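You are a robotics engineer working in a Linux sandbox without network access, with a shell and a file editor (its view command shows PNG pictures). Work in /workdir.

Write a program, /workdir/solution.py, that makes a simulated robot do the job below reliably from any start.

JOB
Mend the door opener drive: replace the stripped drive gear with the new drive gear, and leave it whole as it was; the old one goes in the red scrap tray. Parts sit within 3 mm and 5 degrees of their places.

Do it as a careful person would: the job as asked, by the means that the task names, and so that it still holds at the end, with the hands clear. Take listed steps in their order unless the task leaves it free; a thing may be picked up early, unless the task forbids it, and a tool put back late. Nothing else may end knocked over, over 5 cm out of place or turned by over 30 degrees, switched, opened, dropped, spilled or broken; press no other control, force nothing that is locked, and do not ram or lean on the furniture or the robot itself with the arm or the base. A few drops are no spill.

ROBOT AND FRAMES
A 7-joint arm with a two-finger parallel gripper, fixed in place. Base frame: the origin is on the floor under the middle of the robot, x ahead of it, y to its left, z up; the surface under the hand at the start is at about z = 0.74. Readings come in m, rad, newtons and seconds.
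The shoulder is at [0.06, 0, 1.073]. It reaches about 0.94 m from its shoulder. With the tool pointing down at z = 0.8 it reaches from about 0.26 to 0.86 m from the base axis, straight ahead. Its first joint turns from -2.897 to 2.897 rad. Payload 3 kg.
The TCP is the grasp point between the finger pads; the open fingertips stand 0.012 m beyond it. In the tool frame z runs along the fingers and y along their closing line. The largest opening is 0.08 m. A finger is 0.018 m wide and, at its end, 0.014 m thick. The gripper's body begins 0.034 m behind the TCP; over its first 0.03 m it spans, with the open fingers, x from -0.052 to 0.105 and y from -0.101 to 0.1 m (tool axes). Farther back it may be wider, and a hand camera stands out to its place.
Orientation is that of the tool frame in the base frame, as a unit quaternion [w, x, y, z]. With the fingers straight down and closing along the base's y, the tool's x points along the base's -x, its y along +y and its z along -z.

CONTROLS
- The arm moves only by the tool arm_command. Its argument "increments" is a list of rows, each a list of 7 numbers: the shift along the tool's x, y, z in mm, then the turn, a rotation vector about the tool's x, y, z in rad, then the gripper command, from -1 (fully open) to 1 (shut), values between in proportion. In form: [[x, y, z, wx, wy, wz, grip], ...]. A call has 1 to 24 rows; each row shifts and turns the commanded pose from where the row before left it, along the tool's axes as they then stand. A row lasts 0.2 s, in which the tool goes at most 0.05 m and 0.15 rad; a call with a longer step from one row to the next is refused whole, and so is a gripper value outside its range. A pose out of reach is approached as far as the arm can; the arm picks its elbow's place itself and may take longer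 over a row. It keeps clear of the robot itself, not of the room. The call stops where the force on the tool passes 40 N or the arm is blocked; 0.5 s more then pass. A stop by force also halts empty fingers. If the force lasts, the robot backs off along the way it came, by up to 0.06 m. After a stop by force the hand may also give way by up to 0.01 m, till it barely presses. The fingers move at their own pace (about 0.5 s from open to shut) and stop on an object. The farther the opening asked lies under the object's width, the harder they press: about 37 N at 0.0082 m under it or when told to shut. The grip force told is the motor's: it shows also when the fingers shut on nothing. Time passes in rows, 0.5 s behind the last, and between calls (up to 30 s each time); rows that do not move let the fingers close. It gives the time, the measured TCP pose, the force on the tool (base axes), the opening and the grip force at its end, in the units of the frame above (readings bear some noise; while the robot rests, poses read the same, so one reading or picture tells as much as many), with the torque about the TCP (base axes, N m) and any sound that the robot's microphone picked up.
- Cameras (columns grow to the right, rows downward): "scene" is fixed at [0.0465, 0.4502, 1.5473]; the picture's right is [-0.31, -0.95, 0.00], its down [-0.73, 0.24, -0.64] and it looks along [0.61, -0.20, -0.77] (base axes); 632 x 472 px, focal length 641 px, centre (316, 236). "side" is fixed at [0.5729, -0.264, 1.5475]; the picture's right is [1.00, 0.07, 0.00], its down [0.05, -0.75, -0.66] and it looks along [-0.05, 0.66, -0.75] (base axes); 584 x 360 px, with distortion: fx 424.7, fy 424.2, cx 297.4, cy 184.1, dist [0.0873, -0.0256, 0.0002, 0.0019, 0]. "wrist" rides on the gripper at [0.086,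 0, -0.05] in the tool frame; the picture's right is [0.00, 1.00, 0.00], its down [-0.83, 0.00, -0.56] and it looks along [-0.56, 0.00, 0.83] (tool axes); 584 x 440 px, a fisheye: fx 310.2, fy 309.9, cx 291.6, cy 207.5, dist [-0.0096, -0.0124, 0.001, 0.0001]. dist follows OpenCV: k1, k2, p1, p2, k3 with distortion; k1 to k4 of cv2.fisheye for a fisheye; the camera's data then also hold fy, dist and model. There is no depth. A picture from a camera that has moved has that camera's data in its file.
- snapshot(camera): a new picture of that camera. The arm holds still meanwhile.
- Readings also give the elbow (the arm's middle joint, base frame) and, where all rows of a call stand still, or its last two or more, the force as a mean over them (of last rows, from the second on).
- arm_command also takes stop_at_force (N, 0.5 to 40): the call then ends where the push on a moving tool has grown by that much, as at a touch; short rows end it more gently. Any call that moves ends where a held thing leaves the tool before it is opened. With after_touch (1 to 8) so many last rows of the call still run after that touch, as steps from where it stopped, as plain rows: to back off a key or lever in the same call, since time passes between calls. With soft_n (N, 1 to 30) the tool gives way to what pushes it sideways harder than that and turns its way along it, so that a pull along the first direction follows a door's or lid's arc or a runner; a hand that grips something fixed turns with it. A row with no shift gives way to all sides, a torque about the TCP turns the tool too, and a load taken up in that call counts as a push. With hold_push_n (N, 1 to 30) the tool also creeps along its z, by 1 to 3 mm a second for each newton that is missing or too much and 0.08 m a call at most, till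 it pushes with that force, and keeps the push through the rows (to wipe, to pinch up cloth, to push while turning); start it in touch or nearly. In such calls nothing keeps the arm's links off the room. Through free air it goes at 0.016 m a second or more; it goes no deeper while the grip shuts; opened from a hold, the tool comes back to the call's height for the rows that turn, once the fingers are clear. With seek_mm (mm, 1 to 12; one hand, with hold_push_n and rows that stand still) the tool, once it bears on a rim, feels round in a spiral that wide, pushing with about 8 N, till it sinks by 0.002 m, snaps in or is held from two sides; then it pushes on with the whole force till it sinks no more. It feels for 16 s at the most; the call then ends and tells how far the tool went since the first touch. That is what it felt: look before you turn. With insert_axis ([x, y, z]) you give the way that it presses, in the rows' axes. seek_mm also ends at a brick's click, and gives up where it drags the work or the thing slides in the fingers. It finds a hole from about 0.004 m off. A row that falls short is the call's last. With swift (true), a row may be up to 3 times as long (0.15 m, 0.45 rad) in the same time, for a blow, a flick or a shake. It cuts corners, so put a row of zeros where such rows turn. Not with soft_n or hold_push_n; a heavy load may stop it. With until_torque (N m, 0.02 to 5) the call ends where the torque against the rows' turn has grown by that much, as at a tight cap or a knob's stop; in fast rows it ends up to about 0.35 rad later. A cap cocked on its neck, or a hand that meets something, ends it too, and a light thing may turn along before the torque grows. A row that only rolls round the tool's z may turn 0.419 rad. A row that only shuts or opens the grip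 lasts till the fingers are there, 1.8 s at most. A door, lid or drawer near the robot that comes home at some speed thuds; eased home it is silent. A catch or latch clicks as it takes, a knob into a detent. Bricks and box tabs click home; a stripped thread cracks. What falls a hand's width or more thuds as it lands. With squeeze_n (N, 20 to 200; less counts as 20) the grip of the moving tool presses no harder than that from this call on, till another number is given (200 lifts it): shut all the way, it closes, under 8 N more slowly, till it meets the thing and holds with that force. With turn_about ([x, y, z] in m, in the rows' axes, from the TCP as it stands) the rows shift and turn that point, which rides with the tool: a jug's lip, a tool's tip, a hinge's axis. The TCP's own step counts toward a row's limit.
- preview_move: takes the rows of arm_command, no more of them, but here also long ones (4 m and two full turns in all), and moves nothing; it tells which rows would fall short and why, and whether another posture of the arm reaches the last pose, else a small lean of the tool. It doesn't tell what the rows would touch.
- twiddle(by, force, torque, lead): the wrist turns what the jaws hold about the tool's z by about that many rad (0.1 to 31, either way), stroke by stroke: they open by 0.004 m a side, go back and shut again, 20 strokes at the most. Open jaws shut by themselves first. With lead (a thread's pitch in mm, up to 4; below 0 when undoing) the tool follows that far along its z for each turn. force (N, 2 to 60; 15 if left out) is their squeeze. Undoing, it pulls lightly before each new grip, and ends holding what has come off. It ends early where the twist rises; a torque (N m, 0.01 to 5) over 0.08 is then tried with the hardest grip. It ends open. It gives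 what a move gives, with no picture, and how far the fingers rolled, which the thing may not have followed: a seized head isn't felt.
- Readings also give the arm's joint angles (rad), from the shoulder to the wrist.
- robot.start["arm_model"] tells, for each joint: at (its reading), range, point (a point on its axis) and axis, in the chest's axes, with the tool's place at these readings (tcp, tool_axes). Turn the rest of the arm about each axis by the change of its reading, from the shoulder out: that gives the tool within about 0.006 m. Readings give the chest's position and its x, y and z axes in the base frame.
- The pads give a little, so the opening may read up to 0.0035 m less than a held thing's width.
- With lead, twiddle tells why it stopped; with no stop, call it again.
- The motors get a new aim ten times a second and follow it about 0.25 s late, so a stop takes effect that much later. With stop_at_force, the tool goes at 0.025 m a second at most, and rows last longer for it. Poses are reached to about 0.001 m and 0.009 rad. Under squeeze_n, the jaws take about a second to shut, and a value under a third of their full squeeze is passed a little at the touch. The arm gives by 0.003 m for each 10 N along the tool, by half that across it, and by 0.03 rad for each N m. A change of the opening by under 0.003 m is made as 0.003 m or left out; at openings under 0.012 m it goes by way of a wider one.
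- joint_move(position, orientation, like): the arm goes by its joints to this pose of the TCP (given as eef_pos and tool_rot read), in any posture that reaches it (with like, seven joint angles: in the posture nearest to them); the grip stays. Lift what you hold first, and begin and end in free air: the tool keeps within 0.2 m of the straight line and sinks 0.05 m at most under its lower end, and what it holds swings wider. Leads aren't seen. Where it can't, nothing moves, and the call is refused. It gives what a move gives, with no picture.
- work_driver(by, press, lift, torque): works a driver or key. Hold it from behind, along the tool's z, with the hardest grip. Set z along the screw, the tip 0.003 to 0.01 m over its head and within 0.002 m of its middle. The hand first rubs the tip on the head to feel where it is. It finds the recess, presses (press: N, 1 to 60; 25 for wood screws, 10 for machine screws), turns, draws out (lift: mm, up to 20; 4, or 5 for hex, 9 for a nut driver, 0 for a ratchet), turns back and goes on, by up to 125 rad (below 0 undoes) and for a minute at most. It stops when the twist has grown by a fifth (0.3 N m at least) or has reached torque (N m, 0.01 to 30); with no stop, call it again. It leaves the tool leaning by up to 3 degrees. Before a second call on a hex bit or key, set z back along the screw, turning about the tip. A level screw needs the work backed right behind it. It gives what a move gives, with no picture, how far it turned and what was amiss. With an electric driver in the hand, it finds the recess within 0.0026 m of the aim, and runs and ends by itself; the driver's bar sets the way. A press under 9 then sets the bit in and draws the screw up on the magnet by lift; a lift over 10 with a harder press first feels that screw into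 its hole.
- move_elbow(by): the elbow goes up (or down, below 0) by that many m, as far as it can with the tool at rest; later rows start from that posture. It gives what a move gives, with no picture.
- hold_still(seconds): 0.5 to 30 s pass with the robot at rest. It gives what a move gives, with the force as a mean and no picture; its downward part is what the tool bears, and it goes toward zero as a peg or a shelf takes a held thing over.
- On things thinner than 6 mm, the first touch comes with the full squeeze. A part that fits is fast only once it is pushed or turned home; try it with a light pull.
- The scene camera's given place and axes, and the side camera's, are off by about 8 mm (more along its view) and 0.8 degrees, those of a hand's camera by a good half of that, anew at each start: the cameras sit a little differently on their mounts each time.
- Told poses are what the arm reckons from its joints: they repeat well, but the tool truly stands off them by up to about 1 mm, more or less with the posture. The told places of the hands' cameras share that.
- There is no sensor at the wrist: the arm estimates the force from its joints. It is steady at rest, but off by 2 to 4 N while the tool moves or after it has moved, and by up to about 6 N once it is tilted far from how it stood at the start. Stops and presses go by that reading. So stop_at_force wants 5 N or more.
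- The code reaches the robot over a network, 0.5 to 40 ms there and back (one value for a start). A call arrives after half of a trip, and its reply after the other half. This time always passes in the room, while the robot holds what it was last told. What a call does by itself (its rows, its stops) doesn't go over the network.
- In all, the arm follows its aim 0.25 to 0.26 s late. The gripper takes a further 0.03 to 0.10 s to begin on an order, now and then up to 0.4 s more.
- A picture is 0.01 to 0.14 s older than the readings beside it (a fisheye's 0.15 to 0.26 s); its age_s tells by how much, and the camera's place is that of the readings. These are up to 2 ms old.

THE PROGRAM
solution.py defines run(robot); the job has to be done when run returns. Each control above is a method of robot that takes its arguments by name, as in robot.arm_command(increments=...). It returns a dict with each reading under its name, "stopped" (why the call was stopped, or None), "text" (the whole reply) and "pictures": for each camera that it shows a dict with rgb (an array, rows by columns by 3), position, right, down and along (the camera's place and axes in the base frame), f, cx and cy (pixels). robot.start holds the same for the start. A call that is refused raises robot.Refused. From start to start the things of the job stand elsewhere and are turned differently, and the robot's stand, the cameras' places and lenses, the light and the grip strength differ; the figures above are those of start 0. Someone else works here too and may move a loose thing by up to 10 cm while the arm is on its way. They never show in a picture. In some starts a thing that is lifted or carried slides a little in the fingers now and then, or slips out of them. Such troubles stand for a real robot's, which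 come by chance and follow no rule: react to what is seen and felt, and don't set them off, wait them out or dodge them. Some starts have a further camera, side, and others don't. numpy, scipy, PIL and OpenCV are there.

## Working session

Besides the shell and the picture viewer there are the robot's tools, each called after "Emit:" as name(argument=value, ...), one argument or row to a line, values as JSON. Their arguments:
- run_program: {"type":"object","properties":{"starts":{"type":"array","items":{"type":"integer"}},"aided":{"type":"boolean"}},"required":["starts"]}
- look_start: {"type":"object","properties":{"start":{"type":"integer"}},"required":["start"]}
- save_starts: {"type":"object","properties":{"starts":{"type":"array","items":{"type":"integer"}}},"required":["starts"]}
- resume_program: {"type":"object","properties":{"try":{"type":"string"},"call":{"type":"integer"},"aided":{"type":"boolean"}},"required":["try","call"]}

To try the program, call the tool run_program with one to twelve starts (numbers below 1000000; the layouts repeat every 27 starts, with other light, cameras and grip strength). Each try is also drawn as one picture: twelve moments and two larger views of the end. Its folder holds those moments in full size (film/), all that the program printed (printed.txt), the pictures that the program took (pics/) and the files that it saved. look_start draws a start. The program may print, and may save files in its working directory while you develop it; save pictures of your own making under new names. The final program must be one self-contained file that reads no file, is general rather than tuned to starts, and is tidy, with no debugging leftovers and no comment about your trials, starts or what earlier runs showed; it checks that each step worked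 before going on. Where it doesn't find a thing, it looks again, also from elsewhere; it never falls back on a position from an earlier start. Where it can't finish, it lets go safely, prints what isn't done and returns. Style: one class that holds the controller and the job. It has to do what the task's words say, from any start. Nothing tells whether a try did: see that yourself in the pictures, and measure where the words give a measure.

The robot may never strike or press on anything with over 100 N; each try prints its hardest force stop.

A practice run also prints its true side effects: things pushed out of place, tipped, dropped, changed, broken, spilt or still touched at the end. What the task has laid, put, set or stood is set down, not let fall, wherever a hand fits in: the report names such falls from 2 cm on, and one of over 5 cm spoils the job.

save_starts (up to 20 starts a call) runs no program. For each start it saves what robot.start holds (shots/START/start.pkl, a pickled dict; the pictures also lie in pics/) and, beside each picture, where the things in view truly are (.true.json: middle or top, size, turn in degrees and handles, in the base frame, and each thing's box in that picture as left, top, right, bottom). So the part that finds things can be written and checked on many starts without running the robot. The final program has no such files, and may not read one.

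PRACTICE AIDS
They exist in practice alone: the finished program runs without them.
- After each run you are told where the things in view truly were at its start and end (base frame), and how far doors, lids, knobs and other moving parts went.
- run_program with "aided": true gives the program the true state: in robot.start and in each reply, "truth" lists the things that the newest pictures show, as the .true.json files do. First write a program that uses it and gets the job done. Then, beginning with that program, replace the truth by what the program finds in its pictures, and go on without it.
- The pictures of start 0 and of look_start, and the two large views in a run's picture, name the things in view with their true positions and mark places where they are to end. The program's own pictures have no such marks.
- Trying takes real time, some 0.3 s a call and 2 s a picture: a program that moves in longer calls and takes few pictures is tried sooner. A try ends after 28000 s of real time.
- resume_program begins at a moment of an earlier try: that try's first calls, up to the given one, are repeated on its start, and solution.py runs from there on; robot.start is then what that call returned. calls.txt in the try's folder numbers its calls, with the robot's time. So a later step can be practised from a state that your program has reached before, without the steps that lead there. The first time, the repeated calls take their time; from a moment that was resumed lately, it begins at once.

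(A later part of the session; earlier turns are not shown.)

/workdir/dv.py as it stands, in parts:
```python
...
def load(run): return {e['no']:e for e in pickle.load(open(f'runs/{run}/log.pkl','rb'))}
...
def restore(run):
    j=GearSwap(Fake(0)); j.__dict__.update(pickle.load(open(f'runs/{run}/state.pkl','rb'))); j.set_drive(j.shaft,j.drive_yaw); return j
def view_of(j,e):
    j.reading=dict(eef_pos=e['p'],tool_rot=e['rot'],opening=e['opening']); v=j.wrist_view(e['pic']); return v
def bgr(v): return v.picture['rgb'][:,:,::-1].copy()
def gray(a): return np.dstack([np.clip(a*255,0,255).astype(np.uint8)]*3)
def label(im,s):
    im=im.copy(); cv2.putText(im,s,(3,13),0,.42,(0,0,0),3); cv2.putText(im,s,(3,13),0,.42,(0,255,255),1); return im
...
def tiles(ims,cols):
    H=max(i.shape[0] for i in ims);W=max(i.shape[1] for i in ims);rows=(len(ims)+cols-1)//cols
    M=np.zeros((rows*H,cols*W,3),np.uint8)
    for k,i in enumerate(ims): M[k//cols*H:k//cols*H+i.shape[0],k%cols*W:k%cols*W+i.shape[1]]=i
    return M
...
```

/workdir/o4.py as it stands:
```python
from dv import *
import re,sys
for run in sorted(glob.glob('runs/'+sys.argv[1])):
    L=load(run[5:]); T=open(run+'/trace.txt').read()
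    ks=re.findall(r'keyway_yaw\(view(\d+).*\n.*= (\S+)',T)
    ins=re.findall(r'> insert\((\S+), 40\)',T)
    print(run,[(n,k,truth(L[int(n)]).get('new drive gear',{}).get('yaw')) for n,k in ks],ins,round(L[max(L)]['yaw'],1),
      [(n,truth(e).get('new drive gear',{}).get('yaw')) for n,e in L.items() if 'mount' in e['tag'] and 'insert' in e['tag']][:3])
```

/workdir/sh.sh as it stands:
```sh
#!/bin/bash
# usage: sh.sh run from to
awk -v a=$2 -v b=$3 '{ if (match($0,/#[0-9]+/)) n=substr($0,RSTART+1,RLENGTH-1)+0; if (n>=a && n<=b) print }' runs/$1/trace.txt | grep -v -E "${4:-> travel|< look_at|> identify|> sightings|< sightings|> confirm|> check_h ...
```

```bash
cd /workdir; W=200 ./sh.sh 015_start17 23 54 '< look_at|> identify|> sightings|loosen|snap|< identify' | cut -c1-170; grep -E 'plate_yaw =|fit P' runs/015_start17/trace.txt | head; echo; ./sh.sh 015_start13 95 108 | grep -E 'best|keyway|fit'; python o4.py '015*' 2>&1 | cut -c1-300
```

```text
> plate_yaw(view4, [0.625 0.545 0.   ])
< plate_yaw = (325, 0.8418)
> find_tray((view4, view6, view8, view10))
> tray_in(view4, arr)
< tray_in = tray([0.591  0.2119 0.768 ] 108 0.25)
> tray_in(view6, arr)
< tray_in = tray([0.8343 0.4847 0.768 ] 4 0.00)
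> tray_in(view8, arr)
< tray_in = tray([0.5867 0.1979 0.768 ] 116 0.77)
> tray_in(view10, arr)
< tray_in = tray([-0.361   0.5871  0.768 ] 0 0.00)
> find(new drive gear, (view4, view6, view8, view10))
#24 t=42 1r  -> [0.6115, 0.5465, 0.9151] F[-0.3, -0.3, -0.3] o0.0439  
< sightings = (P([0.4255 0.889  0.74  ] lean 0 brg 0 sup 0.740 sc 0.28), P([1.0718 0.2007 0.7735] lean 136 brg 90 sup 0.740 sc 0.25), P([0.3636 0.5574 0.7715] lean 90 brg
< sightings = (P([0.7424 0.4149 0.7735] lean 136 brg -104 sup 0.740 sc 0.20)) [1.1s]
< sightings = (P([0.3034 0.5329 0.74  ] lean 0 brg 0 sup 0.740 sc 0.57))
< sightings = (P([0.5352 0.5624 0.7735] lean 136 brg 52 sup 0.740 sc 0.22), P([0.3944 0.9433 0.7715] lean 90 brg -97 sup 0.740 sc 0.26)) [1.0s]
> inspect(new drive gear, P([0.3034 0.5329 0.74  ] lean 0 brg 0 sup 0.740 sc 0.57))
> look_at([0.3034 0.5329 0.7565], 0.173, 0, ((0, 32), (0, 45), (-15, 52)))
> travel(([0.3011 0.5277 0.8532], 65.45, 0))
#25 t=50 16r  -> [0.301, 0.5283, 0.8538] F[0.4, -0.1, -0.4] o0.0439  
> look_at([0.3034 0.5329 0.7565], 0.173, 110, ((0, 32), (0, 45), (-15, 52)))
> travel(([0.3091 0.5324 0.8532], 175.4, 0))
#27 t=55 21r  -> [0.3093, 0.5321, 0.853] F[0.6, -0.4, -0.3] o0.0439  
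< inspect = False [2.0s]
> inspect(new drive gear, P([0.3636 0.5574 0.7715] lean 90 brg -122 sup 0.740 sc 0.32))
> look_at([0.3549 0.5433 0.7715], 0.173, 0, ((0, 32), (0, 45), (-15, 52)))
> travel(([0.3522 0.5383 0.8682], 61.5, 0))
#29 t=61 22r  -> [0.3514, 0.5385, 0.8686] F[1.0, -0.8, 1.0] o0.0439  
> look_at([0.3549 0.5433 0.7715], 0.173, 110, ((0, 32), (0, 45), (-15, 52)))
> travel(([0.3606 0.5425 0.8682], 171.5, 0))
#31 t=66 21r  -> [0.3605, 0.542, 0.8682] F[-0.6, 0.4, -0.5] o0.0439  
< inspect = False [2.0s]
> look_at([0.6381 0.5114 0.74  ], 0.34, 0)
> travel(([0.5949 0.4732 0.9981], 41.49, 0))
#33 t=73 24r  -> [0.5952, 0.473, 0.9976] F[-0.2, -0.9, -1.1] o0.0439  
< sightings = (P([0.5098 0.4854 0.7735] lean 136 brg 58 sup 0.740 sc 0.22), P([0.5467 0.4243 0.7715] lean 90 brg -135 sup 0.740 sc 0.21))
> inspect(new drive gear, P([0.5098 0.4854 0.7735] lean 136 brg 58 sup 0.740 sc 0.22))
> look_at([0.5158 0.4952 0.7616], 0.173, 0, ((0, 32), (0, 45), (-15, 52)))
> travel(([0.5119 0.491  0.8583], 47.37, 0))
#35 t=77 11r  -> [0.5119, 0.4907, 0.8584] F[1.3, -0.4, -0.3] o0.0439  
> look_at([0.5158 0.4952 0.7616], 0.173, 110, ((0, 32), (0, 45), (-15, 52)))
> travel(([0.521  0.493  0.8583], 157.4, 0))
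#37 t=82 21r  -> [0.5211, 0.4931, 0.8584] F[-1.0, -1.5, -1.5] o0.0439  
< inspect = False [1.9s]
> inspect(new drive gear, P([0.5467 0.4243 0.7715] lean 90 brg -135 sup 0.740 sc 0.21))
> look_at([0.5351 0.4126 0.7715], 0.173, 0, ((0, 32), (0, 45), (-15, 52)))
> travel(([0.5308 0.4089 0.8682], 40.98, 0))
#39 t=89 22r  -> [0.531, 0.4092, 0.868] F[0.2, -0.7, -0.6] o0.0439  
> look_at([0.5351 0.4126 0.7715], 0.173, 110, ((0, 32), (0, 45), (-15, 52)))
> travel(([0.54   0.4099 0.8682], 151, 0))
#41 t=94 21r  -> [0.54, 0.4097, 0.8679] F[0.6, -0.9, -0.2] o0.0439  
< inspect = False [1.9s]
> look_at([0.8757 0.345  0.74  ], 0.34, 0)
> travel(([0.7536 0.2934 0.9505], 22.93, 0))
#43 t=101 24r  -> [0.7544, 0.2942, 0.9488] F[0.5, -0.6, -1.2] o0.0439  
< sightings = (P([1.0259 0.1673 0.7735] lean 136 brg -128 sup 0.740 sc 0.23), P([0.6885 0.4603 0.7855] lean 136 brg -173 sup 0.752 sc 0.24))
> inspect(new drive gear, P([0.6885 0.4603 0.7855] lean 136 brg -173 sup 0.752 sc 0.24))
> look_at([0.6771 0.459  0.7736], 0.173, 0, ((0, 32), (0, 45), (-15, 52)))
> travel(([0.6725 0.4556 0.8703], 36.64, 0))
#45 t=105 12r  -> [0.6728, 0.4553, 0.8714] F[0.5, 0.4, -0.6] o0.0439  
> look_at([0.6771 0.459  0.7736], 0.173, 55, ((0, 32), (0, 45), (-15, 52)))
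> travel(([0.6773 0.4533 0.878 ], 91.64, 0))
#47 t=108 13r  -> [0.6767, 0.4532, 0.8772] F[0.2, -0.3, 0.5] o0.0439  
< inspect = False [1.9s]
> inspect(new drive gear, P([1.0259 0.1673 0.7735] lean 136 brg -128 sup 0.740 sc 0.23))
> look_at([1.0188 0.1583 0.7616], 0.173, 0, ((0, 32), (0, 45), (-15, 52)))
> travel(([0.8606 0.1322 0.8421], 9.376, -15))
#49 t=114 18r  -> [0.8609, 0.1328, 0.8414] F[1.0, -0.8, -1.2] o0.0439  
> look_at([1.0188 0.1583 0.7616], 0.173, 110, ((0, 32), (0, 45), (-15, 52)))
> travel(([0.883  0.1024 0.8421], 64.38, -15))
#51 t=117 13r  -> [0.883, 0.1022, 0.842] F[-0.7, -0.3, -0.3] o0.0439  
< inspect = False [2.1s]
> look_at([0.3727 0.6728 0.74  ], 0.34, 0)
> travel(([0.3484 0.6205 0.9981], 65.07, 0))
#53 t=123 24r  -> [0.6278, 0.3464, 0.8503] F[0.6, -0.4, -1.1] o0.0399 STOP 17: the force on the tool passed its limit at 60 N (the readings are from after the stop); the 
! travel: RuntimeError('the was stopped on its way')
! look_at: RuntimeError('the was stopped on its way')
! find: RuntimeError('the was stopped on its way')
! survey: RuntimeError('the was stopped on its way')
PRINT Stopped: the was stopped on its way. Not done: take off the retainer cap, take off the limit gear, take off the shaft collar, scrap the stripped drive gear, fit the
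> withdraw()
#54 t=125 8r  -> [0.6279, 0.3469, 0.9781] F[0.4, -1.1, -1.4] o0.0443  
cpu 22
    fit P([0.615  0.5487 0.861 ] lean 0 brg 0 sup 0.861 sc 0.72)
    < plate_yaw = (333.6, 0.6533)
    fit P([0.6113 0.5466 0.861 ] lean 0 brg 0 sup 0.861 sc 0.63)
    < plate_yaw = (334.6, 0.6655)
  < plate_yaw = (325, 0.8418)

fit P([0.6008 0.4307 0.8824] lean 0 brg -4 sup 0.000 sc 0.24)
best P([0.6012 0.4302 0.7906] lean 0 brg 0 sup 0.790 sc 0.33)
> keyway_yaw(view102, new drive gear)
< keyway_yaw = 230
fit P([0.6007 0.4315 0.7906] lean 0 brg 0 sup 0.791 sc 0.32)
runs/015_start11 [('112', '342', -19.0), ('115', '339', -19.0)] [] 315.0 []
runs/015_start12 [('86', '254', -105.0), ('88', '255', -105.0), ('103', '223', -136.0)] ['495'] 315.0 [(94, -135.0), (103, -136.0), (127, -136.0)]
runs/015_start13 [('84', '3', 2.0), ('87', '2', 2.0), ('102', '230', -135.0), ('116', '239', -121.0), ('118', '239', -121.0)] ['495.2', '495.2'] 315.2 [(95, -135.0), (102, -135.0)]
runs/015_start14 [('84', '206', -154.0), ('86', '208', -154.0), ('147', '70', 67.0)] ['495.6'] 315.6 []
runs/015_start15 [('87', '330', -29.0), ('89', '329', -29.0)] [] 315.2 []
runs/015_start16 [('100', '205', -156.0), ('102', '202', -156.0)] [] 314.6 []
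runs/015_start17 [] [] 325.0 []
runs/015_start19 [('174', '216', -144.0), ('176', '217', -144.0), ('190', '222', -135.0)] ['495.2'] 315.2 [(183, -136.0), (190, -135.0), (199, -135.0)]
```

```bash
cd /workdir && cat > o12.py <<'E'
from dv import *
run=sys.argv[1]; L=load(run); j=restore(run); j.held=None; ims=[]
ns=[n for n in sorted(L) if 'calibrate' not in L[n]['tag']][1:7]
for n in ns:
    v=view_of(j,L[n]); ims.append(label(np.vstack([bgr(v)[:330],gray(v.colours['white']*v.clear)[:290]]),str(n)))
cv2.imwrite('v/a.png',cv2.resize(tiles(ims,3),None,fx=.75,fy=.75,interpolation=cv2.INTER_AREA))
im=np.dstack([j.table*90,j.free*120,np.clip((j.fixtures-.74)/.28*255,0,255)]).astype(np.uint8)
cv2.imwrite('v/b.png',im.transpose(1,0,2)[::-1].copy())
E
python o12.py 015_start17
```

```text
(no output)
```

View /workdir/v/a.png

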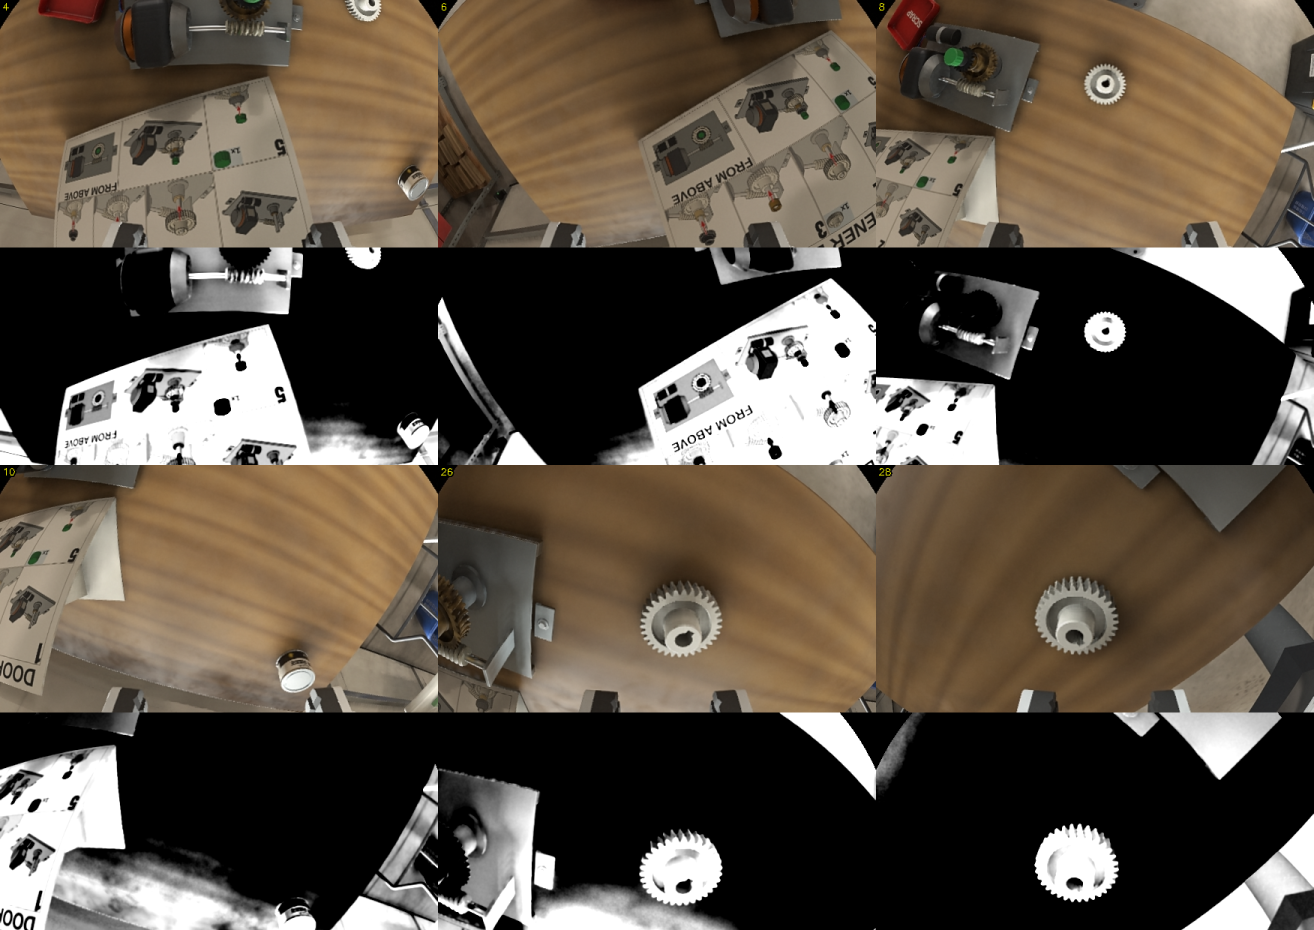

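View /workdir/v/b.png

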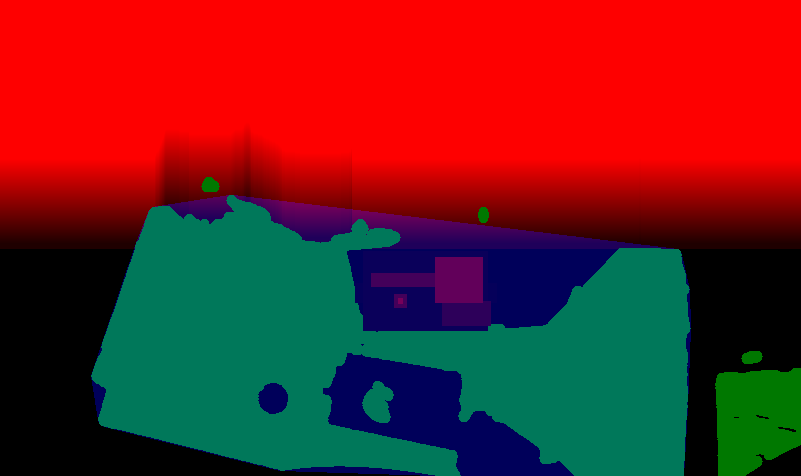

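```bash
cd /workdir && wc job.py && sed -n 1,420p job.py
```

```text
 1157  7158 60158 job.py
"""Replaces the stripped drive gear of a door opener drive.

The cap, the limit gear and the collar come off the shaft and are stood on the table. The stripped gear goes
into the scrap tray, the new gear goes onto the shaft's key, and the other parts go back in their order.

Lengths are in metres and angles in degrees. A tool pose is (point, yaw, tilt): the hand camera is on the side
opposite to yaw, and tilt leans the wrist towards yaw. A part's place is its foot (the middle of its lower face)
and its axes. The drive's frame has its origin under the shaft, x towards the motor and y towards the worm.
"""
from types import SimpleNamespace as Record

import cv2
import numpy as np
from scipy.ndimage import binary_fill_holes, minimum_filter1d
from scipy.optimize import least_squares
from scipy.spatial.transform import Rotation

EAST, NORTH, UP = LEVEL = np.eye(3)
FLAT = EAST + NORTH

TABLE, TRAY_FLOOR, PLATE, TRAY_RIM, SHAFT_TOP, ABOVE_ALL = 0.74, 0.744, 0.752, 0.768, 0.8705, 1.02
TRAY_HALF = np.array([0.065, 0.06])
PLATE_SPANS = (-0.075, 0.175), (-0.06, 0.1)
DRIVE_BLOCKS = (  # x span, y span, top: tabs, plate, capacitor, pedestal, worm and bracket, motor, shaft
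    ((-0.092, 0.192), (-0.004, 0.036), 0.746), (*PLATE_SPANS, PLATE), ((0.083, 0.18), (-0.05, 0.0), 0.79),
    ((-0.014, 0.014), (-0.014, 0.014), 0.815), ((-0.06, 0.07), (0.028, 0.056), 0.814),
    ((0.068, 0.165), (-0.005, 0.088), 0.848), ((-0.006, 0.006), (-0.006, 0.006), SHAFT_TOP))
MAP_SPANS, CELL = ((-0.8, 0.8), (-0.35, 0.6)), 0.002
LOOKOUTS = (0.03, -0.02), (0.32, -0.02), (-0.28, -0.04), (-0.26, 0.2), (0.34, 0.2), (-0.55, 0.05), (0.58, 0.05)

CAMERA = np.array([0.086, 0, -0.05])
HAND_BLOCKS = (  # x, y and z spans in the tool's frame: palm, body, connector, camera, wrist
    ((-0.022, 0.022, 0.01), (-0.102, 0.102, 0.01), (-0.06, -0.034, 0.03)),
    ((-0.033, 0.033, 0.01), (-0.102, 0.102, 0.01), (-0.125, -0.07, 0.02)),
    ((-0.053, -0.03, 0.01), (-0.03, 0.03, 0.01), (-0.1, -0.046, 0.015)),
    ((0.07, 0.104, 0.01), (-0.018, 0.018, 0.01), (-0.075, -0.052, 0.012)),
    ((0.068, 0.078, 0.01), (-0.018, 0.018, 0.01), (-0.036, -0.036, 0.01)),
    ((-0.055, 0.055, 0.02), (-0.055, 0.055, 0.02), (-0.22, -0.13, 0.03)),
    ((-0.08, 0.08, 0.04), (-0.08, 0.08, 0.04), (-0.36, -0.26, 0.05)))
TILTS = 0, 20, -20, 40, -30, 50
GEAR_TILT, GEAR_YAW = 40, 180  # the lean at which the palm clears the shaft while a drive gear is on its seat
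KEY_YAW = -90
HOVER = 0.05
THINNEST = 0.014  # every part is thicker than this, the bare shaft is thinner
ATTEMPTS = 14


def make_part(name, colour, seat, grip, leans, rings, circles):
    """A turned part: rings (inner and outer radius, bottom, top) and sharp circles (radius, height) in mm."""
    rings, circles = np.array(rings) / 1000, np.array(circles) / 1000
    return Record(name=name, colour=colour, seat=seat, grip=grip, leans=leans, rings=rings, circles=circles,
                  hub=rings[0, 1], radius=rings[:, 1].max(), height=rings[:, 3].max(), place=None, mounted=True,
                  fell=False)


def make_parts():
    gear = (0.79, 0.0297, (90, 136, 180), [(6.3, 14, 0, 33), (14, 24, 0, 10), (24, 31.5, 0, 16)],
            [(6.4, 33), (14, 32.8), (24, 16.2), (14, 10.2), (6.4, 0)])
    return (
        make_part('retainer cap', 'green', 0.861, 0.014, (90, 180), [(6.3, 11.5, 0, 15.7), (0, 10.3, 10, 17)],
                  [(10.1, 17), (11.5, 15.7), (11.5, 0.3), (6.3, 0)]),
        make_part('limit gear', 'black', 0.839, 0.0215, (90, 118, 180), [(6.5, 10, 0, 20), (10, 16.5, 0, 8)],
                  [(6.8, 20), (10, 20), (10, 8), (6.8, 0)]),
        make_part('shaft collar', 'yellow', 0.823, 0.017, (90,), [(6.5, 10.5, 0, 16)],
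                  [(6.7, 16), (10.5, 15.9), (6.7, 0), (10.5, 0.1)]),
        make_part('stripped drive gear', 'brown', *gear),
        make_part('new drive gear', 'white', *gear))


# ---------------------------------------------------------------------------------------------------- geometry

def heading(yaw):
    return np.stack([np.cos(np.radians(yaw)), np.sin(np.radians(yaw)), 0 * np.asarray(yaw)], -1)


def bearing(vector):
    return np.degrees(np.arctan2(vector[1], vector[0]))


def wrap(angle, low=-180):
    return (angle - low) % 360 + low


def unit(vectors):
    return vectors / (np.linalg.norm(vectors, axis=-1, keepdims=True) + 1e-12)


def apart(one, other):
    return np.linalg.norm((one - other)[..., :2], axis=-1)


def turned(yaw, lean=0):
    return Rotation.from_euler('ZY', [yaw, lean], degrees=True).as_matrix()


def attitude(yaw, tilt):
    return turned(yaw, tilt) * [-1, 1, -1]


def lean_of(axes):
    return np.degrees(np.arccos(np.clip(axes[2, 2], -1, 1)))


def mesh(*spans):
    """An array of points that fill a box; a span is (low, high, spacing)."""
    lines = [np.linspace(low, high, int(np.ceil((high - low) / step - 1e-6)) + 1) for low, high, step in spans]
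    return np.stack(np.meshgrid(*lines, indexing='ij'), -1)


def lattice(*spans):
    return mesh(*spans).reshape(-1, len(spans))


def ramp(values, low, high):
    return np.clip((values - low) / (high - low), 0, 1)


def disc(radius):
    return cv2.getStructuringElement(cv2.MORPH_ELLIPSE, (2 * round(radius) + 1,) * 2)


def rim_points(part):
    """Points round the outer corners of a part, in its own frame."""
    ring = heading(np.arange(0, 360, 15))
    return np.vstack([ring * outer + UP * z for _, outer, *ends in part.rings for z in ends])


def corners_of(part, place):
    return place.foot + rim_points(part) @ place.axes.T


def middle_of(part, place):
    return place.foot + place.axes[:, 2] * part.height / 2


def resting(part, axes, spot, support):
    """The place of a part with these axes that rests on a support with its middle over a spot."""
    foot = (spot - axes[:, 2] * part.height / 2) * FLAT + UP * (support - (rim_points(part) @ axes[2]).min())
    return Record(foot=foot, axes=axes, support=support)


def hand_points(gap):
    """Points that fill the hand, in the tool's frame."""
    finger = np.vstack([lattice((-0.009, 0.009, 0.005), (0, 0.014, 0.005), (-0.008, 0.012, 0.01)),
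                        lattice((-0.011, 0.011, 0.006), (0, 0.028, 0.005), (-0.034, -0.014, 0.01))]) + NORTH * gap / 2
    return np.vstack([finger, finger * [1, -1, 1], *(lattice(*block) for block in HAND_BLOCKS)])


def tip_drop(tilt):
    """How far the lowest corner of a fingertip is under the TCP."""
    return 0.012 * np.cos(np.radians(tilt)) + 0.009 * abs(np.sin(np.radians(tilt)))


def grip_of(part, place, yaw, tilt):
    """The TCP's point and the width between the pads for a grip: an upright part is taken by its hub."""
    if lean_of(place.axes) < 20:
        point = place.foot + place.axes[:, 2] * (part.grip + tip_drop(tilt) - tip_drop(0))
        return point + heading(yaw) * tilt / 10000, 2 * part.hub
    closing = heading(yaw + 90)
    extent = corners_of(part, place) @ closing
    point = place.foot + place.axes[:, 2] * part.rings[part.rings[:, 1].argmax(), 2:].mean()
    point += closing * ((extent.min() + extent.max()) / 2 - point @ closing)
    point[2] = max(point[2] + 0.003, place.support + tip_drop(tilt) + 0.002)
    return point, np.ptp(extent)


# ------------------------------------------------------------------------------------------------------ vision

def make_view(picture, fix):
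    """A picture with its camera's pose, its edge strengths and its maps of colours."""
    view = Record(picture=picture)
    aim_view(view, fix)
    root = cv2.GaussianBlur(np.sqrt(picture['rgb'].astype(np.float32) + 6), (0, 0), 0.8)
    gx, gy = (cv2.Scharr(root, -1, *order, scale=1 / 32) for order in ((1, 0), (0, 1)))
    view.tensor = np.dstack([(gx * gx).sum(2), (gx * gy).sum(2), (gy * gy).sum(2)])
    logs = np.log(root ** 2 - 2)
    red, yellow, light = logs[..., 0] - logs[..., 1], logs[..., 1] - logs[..., 2], logs.mean(2)
    wood = ramp(red + yellow, 0.3, 0.42) * ramp(red, 0.05, 0.12) * ramp(red, 0.6, 0.45)
    grey = ramp(abs(red) + abs(yellow), 0.42, 0.28)
    light -= np.average(light, weights=wood + 0.001)
    busy = cv2.GaussianBlur(np.sqrt(view.tensor[..., 0] + view.tensor[..., 2]) / root.mean(2), (0, 0), 2)
    busy = ramp(busy / np.median(busy[wood >= wood.mean()]), 1.4, 2.8)
    view.colours = dict(
        wood=wood, grey=grey, yellow=ramp(yellow, 0.55, 0.75),
        brown=ramp(yellow, 0.15, 0.28) * ramp(red, 0, 0.06) * ramp(red, 0.6, 0.45) * busy,
        red=ramp(red, 0.55, 0.8) * ramp(yellow, 0.5, 0.3), green=ramp(red, -0.1, -0.3) * ramp(yellow, 0.05, 0.2),
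        black=grey * ramp(light, 0.1, -0.5), white=grey * ramp(light, -0.6, 0.2))
    view.clear = np.ones_like(light)
    return view


def aim_view(view, fix):
    """Sets a view's pose from the told one and a correction (shift, turn) of the camera's mount."""
    told = view.picture
    axes = Rotation.from_matrix(np.array([told['right'], told['down'], told['along']]).T).as_matrix()
    view.eye = np.array(told['position']) + axes @ fix[:3]
    view.axes = axes @ Rotation.from_rotvec(fix[3:]).as_matrix()


def project(view, points):
    told = view.picture
    local = (points - view.eye) @ view.axes
    if told.get('model') == 'fisheye':
        spread = np.hypot(local[..., 0], local[..., 1]) + 1e-12
        angle = np.arctan2(spread, local[..., 2])
        scale = angle * np.polyval([*told['dist'][::-1], 1], angle ** 2) / spread
    else:
        scale = 1 / np.maximum(local[..., 2], 0.01)
    return local[..., :2] * scale[..., None] * [told['f'], told.get('fy', told['f'])] + [told['cx'], told['cy']]


def sample(image, pixels):
    """The values of an image at a two-dimensional array of pixels."""
    return cv2.remap(image, pixels.astype(np.float32), None, cv2.INTER_LINEAR)


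def colour_at(view, colour, points):
    """How much of a colour shows at a two-dimensional array of points; nothing where the hand hides them."""
    return sample(view.colours[colour] * view.clear, project(view, points))


def edges_at(view, points, steps):
    """How clearly edges run along the steps at sets of points, from -1 to 1."""
    centre = points[len(points) // 2]
    tx, ty = unit(project(view, centre + steps / 2) - project(view, centre - steps / 2)).T
    xx, xy, yy = np.moveaxis(sample(view.tensor, project(view, points)), -1, 0)
    along = np.sqrt(abs(xx * tx * tx + 2 * xy * tx * ty + yy * ty * ty))
    across = np.sqrt(abs(xx + yy - along ** 2))
    return (across - along) / (across + along + 0.5)


def blobs(view, colour, grid, radius):
    """The points of a grid where a patch of the colour and radius stands out, the clearest first."""
    values = colour_at(view, colour, grid)
    size = radius / np.linalg.norm(grid[1, 0] - grid[0, 0])
    contrast = cv2.GaussianBlur(values, (0, 0), 0.6 * size) - cv2.GaussianBlur(values, (0, 0), 1.6 * size)
    peaks = (contrast == cv2.dilate(contrast, disc(size))) & (contrast > 0.12)
    return grid[peaks][np.argsort(-contrast[peaks])]


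def solid(part, points):
    radial, axial = np.hypot(points[..., 0], points[..., 1]), points[..., 2]
    return np.any([(radial >= a) & (radial < b) & (axial > c) & (axial < d) for a, b, c, d in part.rings], 0)


def template(part, axes, eye):
    """What an eye sees of a part, both taken from the part's foot: edges, points on it and points beside it."""
    eye = eye @ axes
    ring = heading(bearing(eye) + np.arange(5, 360, 10))
    points = [ring * radius + UP * z for radius, z in part.circles]
    steps = [np.cross(UP, ring) * radius * np.radians(10) for radius, _ in part.circles]
    top = part.rings[0, 3]
    for side in (-1, 1):
        flank = heading(bearing(eye) + side * np.degrees(np.arccos(part.hub / max(part.hub, np.hypot(*eye[:2])))))
        points.append(flank * part.hub + UP * np.linspace(0, top, 12)[1:-1, None])
        steps.append(np.tile(UP * top / 11, (10, 1)))
    points, steps = np.vstack(points), np.vstack(steps)
    sight = unit(eye - points)
    across = np.cross(sight, steps)
    rays = points[:, None] + sight[:, None] * np.arange(0.001, 2.5 * part.radius, 0.001)[:, None]
    seen = ~np.all([solid(part, rays + unit(across)[:, None] * side).any(1) for side in (-0.0003, 0.0003)], 0)

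    middle, reach = UP * part.height / 2, 1.3 * np.hypot(part.radius, part.height / 2)
    sideways = unit(np.cross(eye - middle, [0.01, 0.02, 1]))
    screen = middle + mesh(*[(-reach, reach, reach / 10)] * 2) @ [sideways, np.cross(unit(eye - middle), sideways)]
    rays = screen[:, :, None] + unit(eye - screen)[:, :, None] * np.linspace(-reach, reach, 40)[:, None]
    hit = solid(part, rays).any(2)
    beside = cv2.dilate(hit.astype(np.uint8), np.ones((5, 5))) > hit
    return Record(points=points[seen] @ axes.T, steps=steps[seen] @ axes.T, on=screen[hit] @ axes.T,
                  beside=screen[beside] @ axes.T, weights=np.linalg.norm(across[seen], axis=1) / (10 * part.radius))


def fit(views, part, place, spans, step=0.001, finest=0.0001):
    """The place, within the spans (vectors) round a guess, at which a part matches the views best."""
    foot, ways, halves = place.foot, unit(np.array(spans)), np.linalg.norm(spans, axis=1)
    shapes = [template(part, place.axes, view.eye - foot) for view in views]
    while True:
        feet = (foot + lattice(*[(-half, half, step) for half in halves]) @ ways)[:, None]
        scores = np.zeros(len(feet))
        for view, shape in zip(views, shapes):
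            on, beside = (sample(view.colours[part.colour], project(view, feet + spots)).mean(1)
                          for spots in (shape.on, shape.beside))
            scores += (edges_at(view, feet + shape.points, shape.steps) - 0.15) @ shape.weights + (on - beside) / 2
        foot = feet[scores.argmax(), 0]
        if step <= finest:
            return Record(foot=foot, axes=place.axes, support=place.support, score=scores.max() / len(views))
        step /= 2.5
        halves = np.full(len(ways), 3 * step)


def best_of(places):
    return max(places, key=lambda place: place.score)


def identify(views, part, spot, supports, turn_step):
    """The way of resting near a spot in which a part matches the views best."""
    def attempt(axes, middle, support, span):
        return fit(views, part, resting(part, axes, middle, support), LEVEL[:2] * span, span / 6, 0.0005)

    ways = [turned(yaw, lean) for lean in (0, *part.leans) for yaw in range(0, 360, turn_step if lean % 180 else 360)]
    place = best_of(attempt(axes, spot, support, 0.012) for axes in ways for support in supports)
    if 1 < lean_of(place.axes) < 179:
        place = best_of(attempt(turned(yaw) @ place.axes, middle_of(part, place), place.support, 0.003)
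                        for yaw in np.linspace(-0.6, 0.6, 9) * turn_step)
    return place


def loosen(views, part, place):
    """The place nearby, at any height and lean, that matches the views best: a part may rest on an edge."""
    def attempt(axes, span):
        guess = Record(foot=middle_of(part, place) - axes[:, 2] * part.height / 2, axes=axes, support=TABLE)
        return fit(views, part, guess, LEVEL * span, span / 3, 0.0005)

    place = attempt(place.axes, 0.006)
    for step in (20, 12, 8, 5, 3):
        turns = Rotation.from_rotvec(heading(np.arange(0, 360, 60)) * np.radians(step)).as_matrix()
        place = best_of([place, *(attempt(place.axes @ turn, 0.003) for turn in turns)])
    place.support = max(corners_of(part, place)[:, 2].min(), TABLE)
    return place


def keyway_yaw(view, gear):
    """The direction of the keyway of an upright drive gear."""
    side = lattice((0.007, 0.009, 0.0004), (0.0025, 0.0025, 1))
    end = lattice((0.0095, 0.0095, 1), (-0.002, 0.002, 0.0007))
    edges = np.vstack([side, side * [1, -1], end]) @ LEVEL[:2]
    steps = np.vstack([np.tile(EAST, (2 * len(side), 1)), np.tile(NORTH, (len(end), 1))]) * 0.0005
    top = gear.place.foot + UP * gear.height
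    return max(np.arange(360.0), key=lambda yaw: edges_at(
        view, (top + edges @ turned(yaw).T)[None], steps @ turned(yaw).T).sum())


def plate_yaw(view, shaft):
    """The direction of the drive's x, from its grey plate on the wooden table, and how well that shows."""
    def placed(points, yaws):
        return np.array([shaft * FLAT + UP * PLATE + points @ turned(yaw).T[:2] for yaw in yaws])

    (left, right), (front, back) = PLATE_SPANS
    plate = lattice((left + 0.005, right - 0.005, 0.01), (front + 0.005, back - 0.005, 0.01))
    table = np.vstack([lattice((left - 0.03, right + 0.03, 0.01), (front - 0.03, front - 0.008, 0.01)),
                       lattice((left - 0.04, left - 0.02, 0.01), (front, back, 0.01))])
    yaws = np.arange(0, 360, 2)
    scores = (colour_at(view, 'grey', placed(plate, yaws)).mean(1)
              * colour_at(view, 'wood', placed(table, yaws)).mean(1))
    yaws = yaws[scores.argmax()] + np.arange(-8, 8.1, 0.2)
    along, across = np.arange(left, right, 0.004), np.arange(front, back, 0.004)
    sharpness = 0
    for points, way in ((np.c_[along, 0 * along + front], 0), (np.c_[0 * across + left, across], 90)):
        step = heading(yaws.mean() + way) * 0.001
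        sharpness += np.max([edges_at(view, placed(points, yaws) + np.cross(UP, step) * shift, step[None]).sum(1)
                             for shift in np.arange(-4, 4.1, 0.5)], 0)
    return yaws[sharpness.argmax()], scores.max()


def tray_in(view, grid):
    """The likeliest place of the red tray within a grid of points at the height of its rim."""
    reddest = grid.reshape(-1, 3)[cv2.GaussianBlur(colour_at(view, 'red', grid), (0, 0), 8).argmax()]
    offsets = mesh(*[(-0.13, 0.13, CELL)] * 2) @ LEVEL[:2]
    trays = []
    for yaw in range(0, 180, 4):
        points = reddest + offsets @ turned(yaw).T
        cover = cv2.blur(colour_at(view, 'red', points) - colour_at(view, 'wood', points) / 2,
                         tuple(round(2 * half / CELL) for half in TRAY_HALF[::-1]))
        trays.append(Record(middle=points.reshape(-1, 3)[cover.argmax()], axes=turned(yaw), score=cover.max()))
    return best_of(trays)


# ---------------------------------------------------------------------------------------------------------- job

class GearSwap:
    """The arm's controller and the job. A step that does not work out raises RuntimeError and is taken anew."""

    def __init__(self, robot):
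        self.robot = robot
        self.reading = robot.start
        self.arm = {key: np.array(value) for key, value in robot.start['arm_model'].items()}
        self.shoulder = self.arm['point'][0] + robot.start['chest position']
        self.gap = 0.08
        self.fix = np.zeros(6)
        self.parts = self.cap, self.limit, self.collar, self.old, self.new = make_parts()
        self.new.mounted = False
        self.held = None
        self.snapped = False
        self.headroom = 0.018
        self.tray = None
        self.last_seen = None
        self.keyway = 0
        self.grip_lines = {}
        self.set_drive(np.zeros(3), 0)
        self.fixtures = np.full(self.grid.shape[:2], ABOVE_ALL, np.float32)
        self.table = self.free = np.zeros(self.grid.shape[:2], bool)

    # ------------------------------------------------------------------------------------------------ the arm

    @property
    def tcp(self):
        return np.array(self.reading['eef_pos'])

    @property
    def tool(self):
        return Rotation.from_quat(np.roll(self.reading['tool_rot'], -1)).as_matrix()

    @property
    def pose(self):
        tool = self.tool
        return self.tcp, bearing(tool[:, 1]) - 90, np.degrees(np.arctan2(tool[2, 0], -tool[2, 2]))

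    @property
    def force(self):
        return np.array(self.reading['force'])

    def azimuth(self, point):
        return bearing(point - self.shoulder)

    def unwound(self, point, yaw):
        """The yaw as the last joint reaches it at this point."""
        return self.azimuth(point) + wrap(yaw - self.azimuth(point), -150)

    def reaches(self, point, yaw, tilt):
        """Whether the arm reaches a pose with its elbow up and all joints off their limits."""
```

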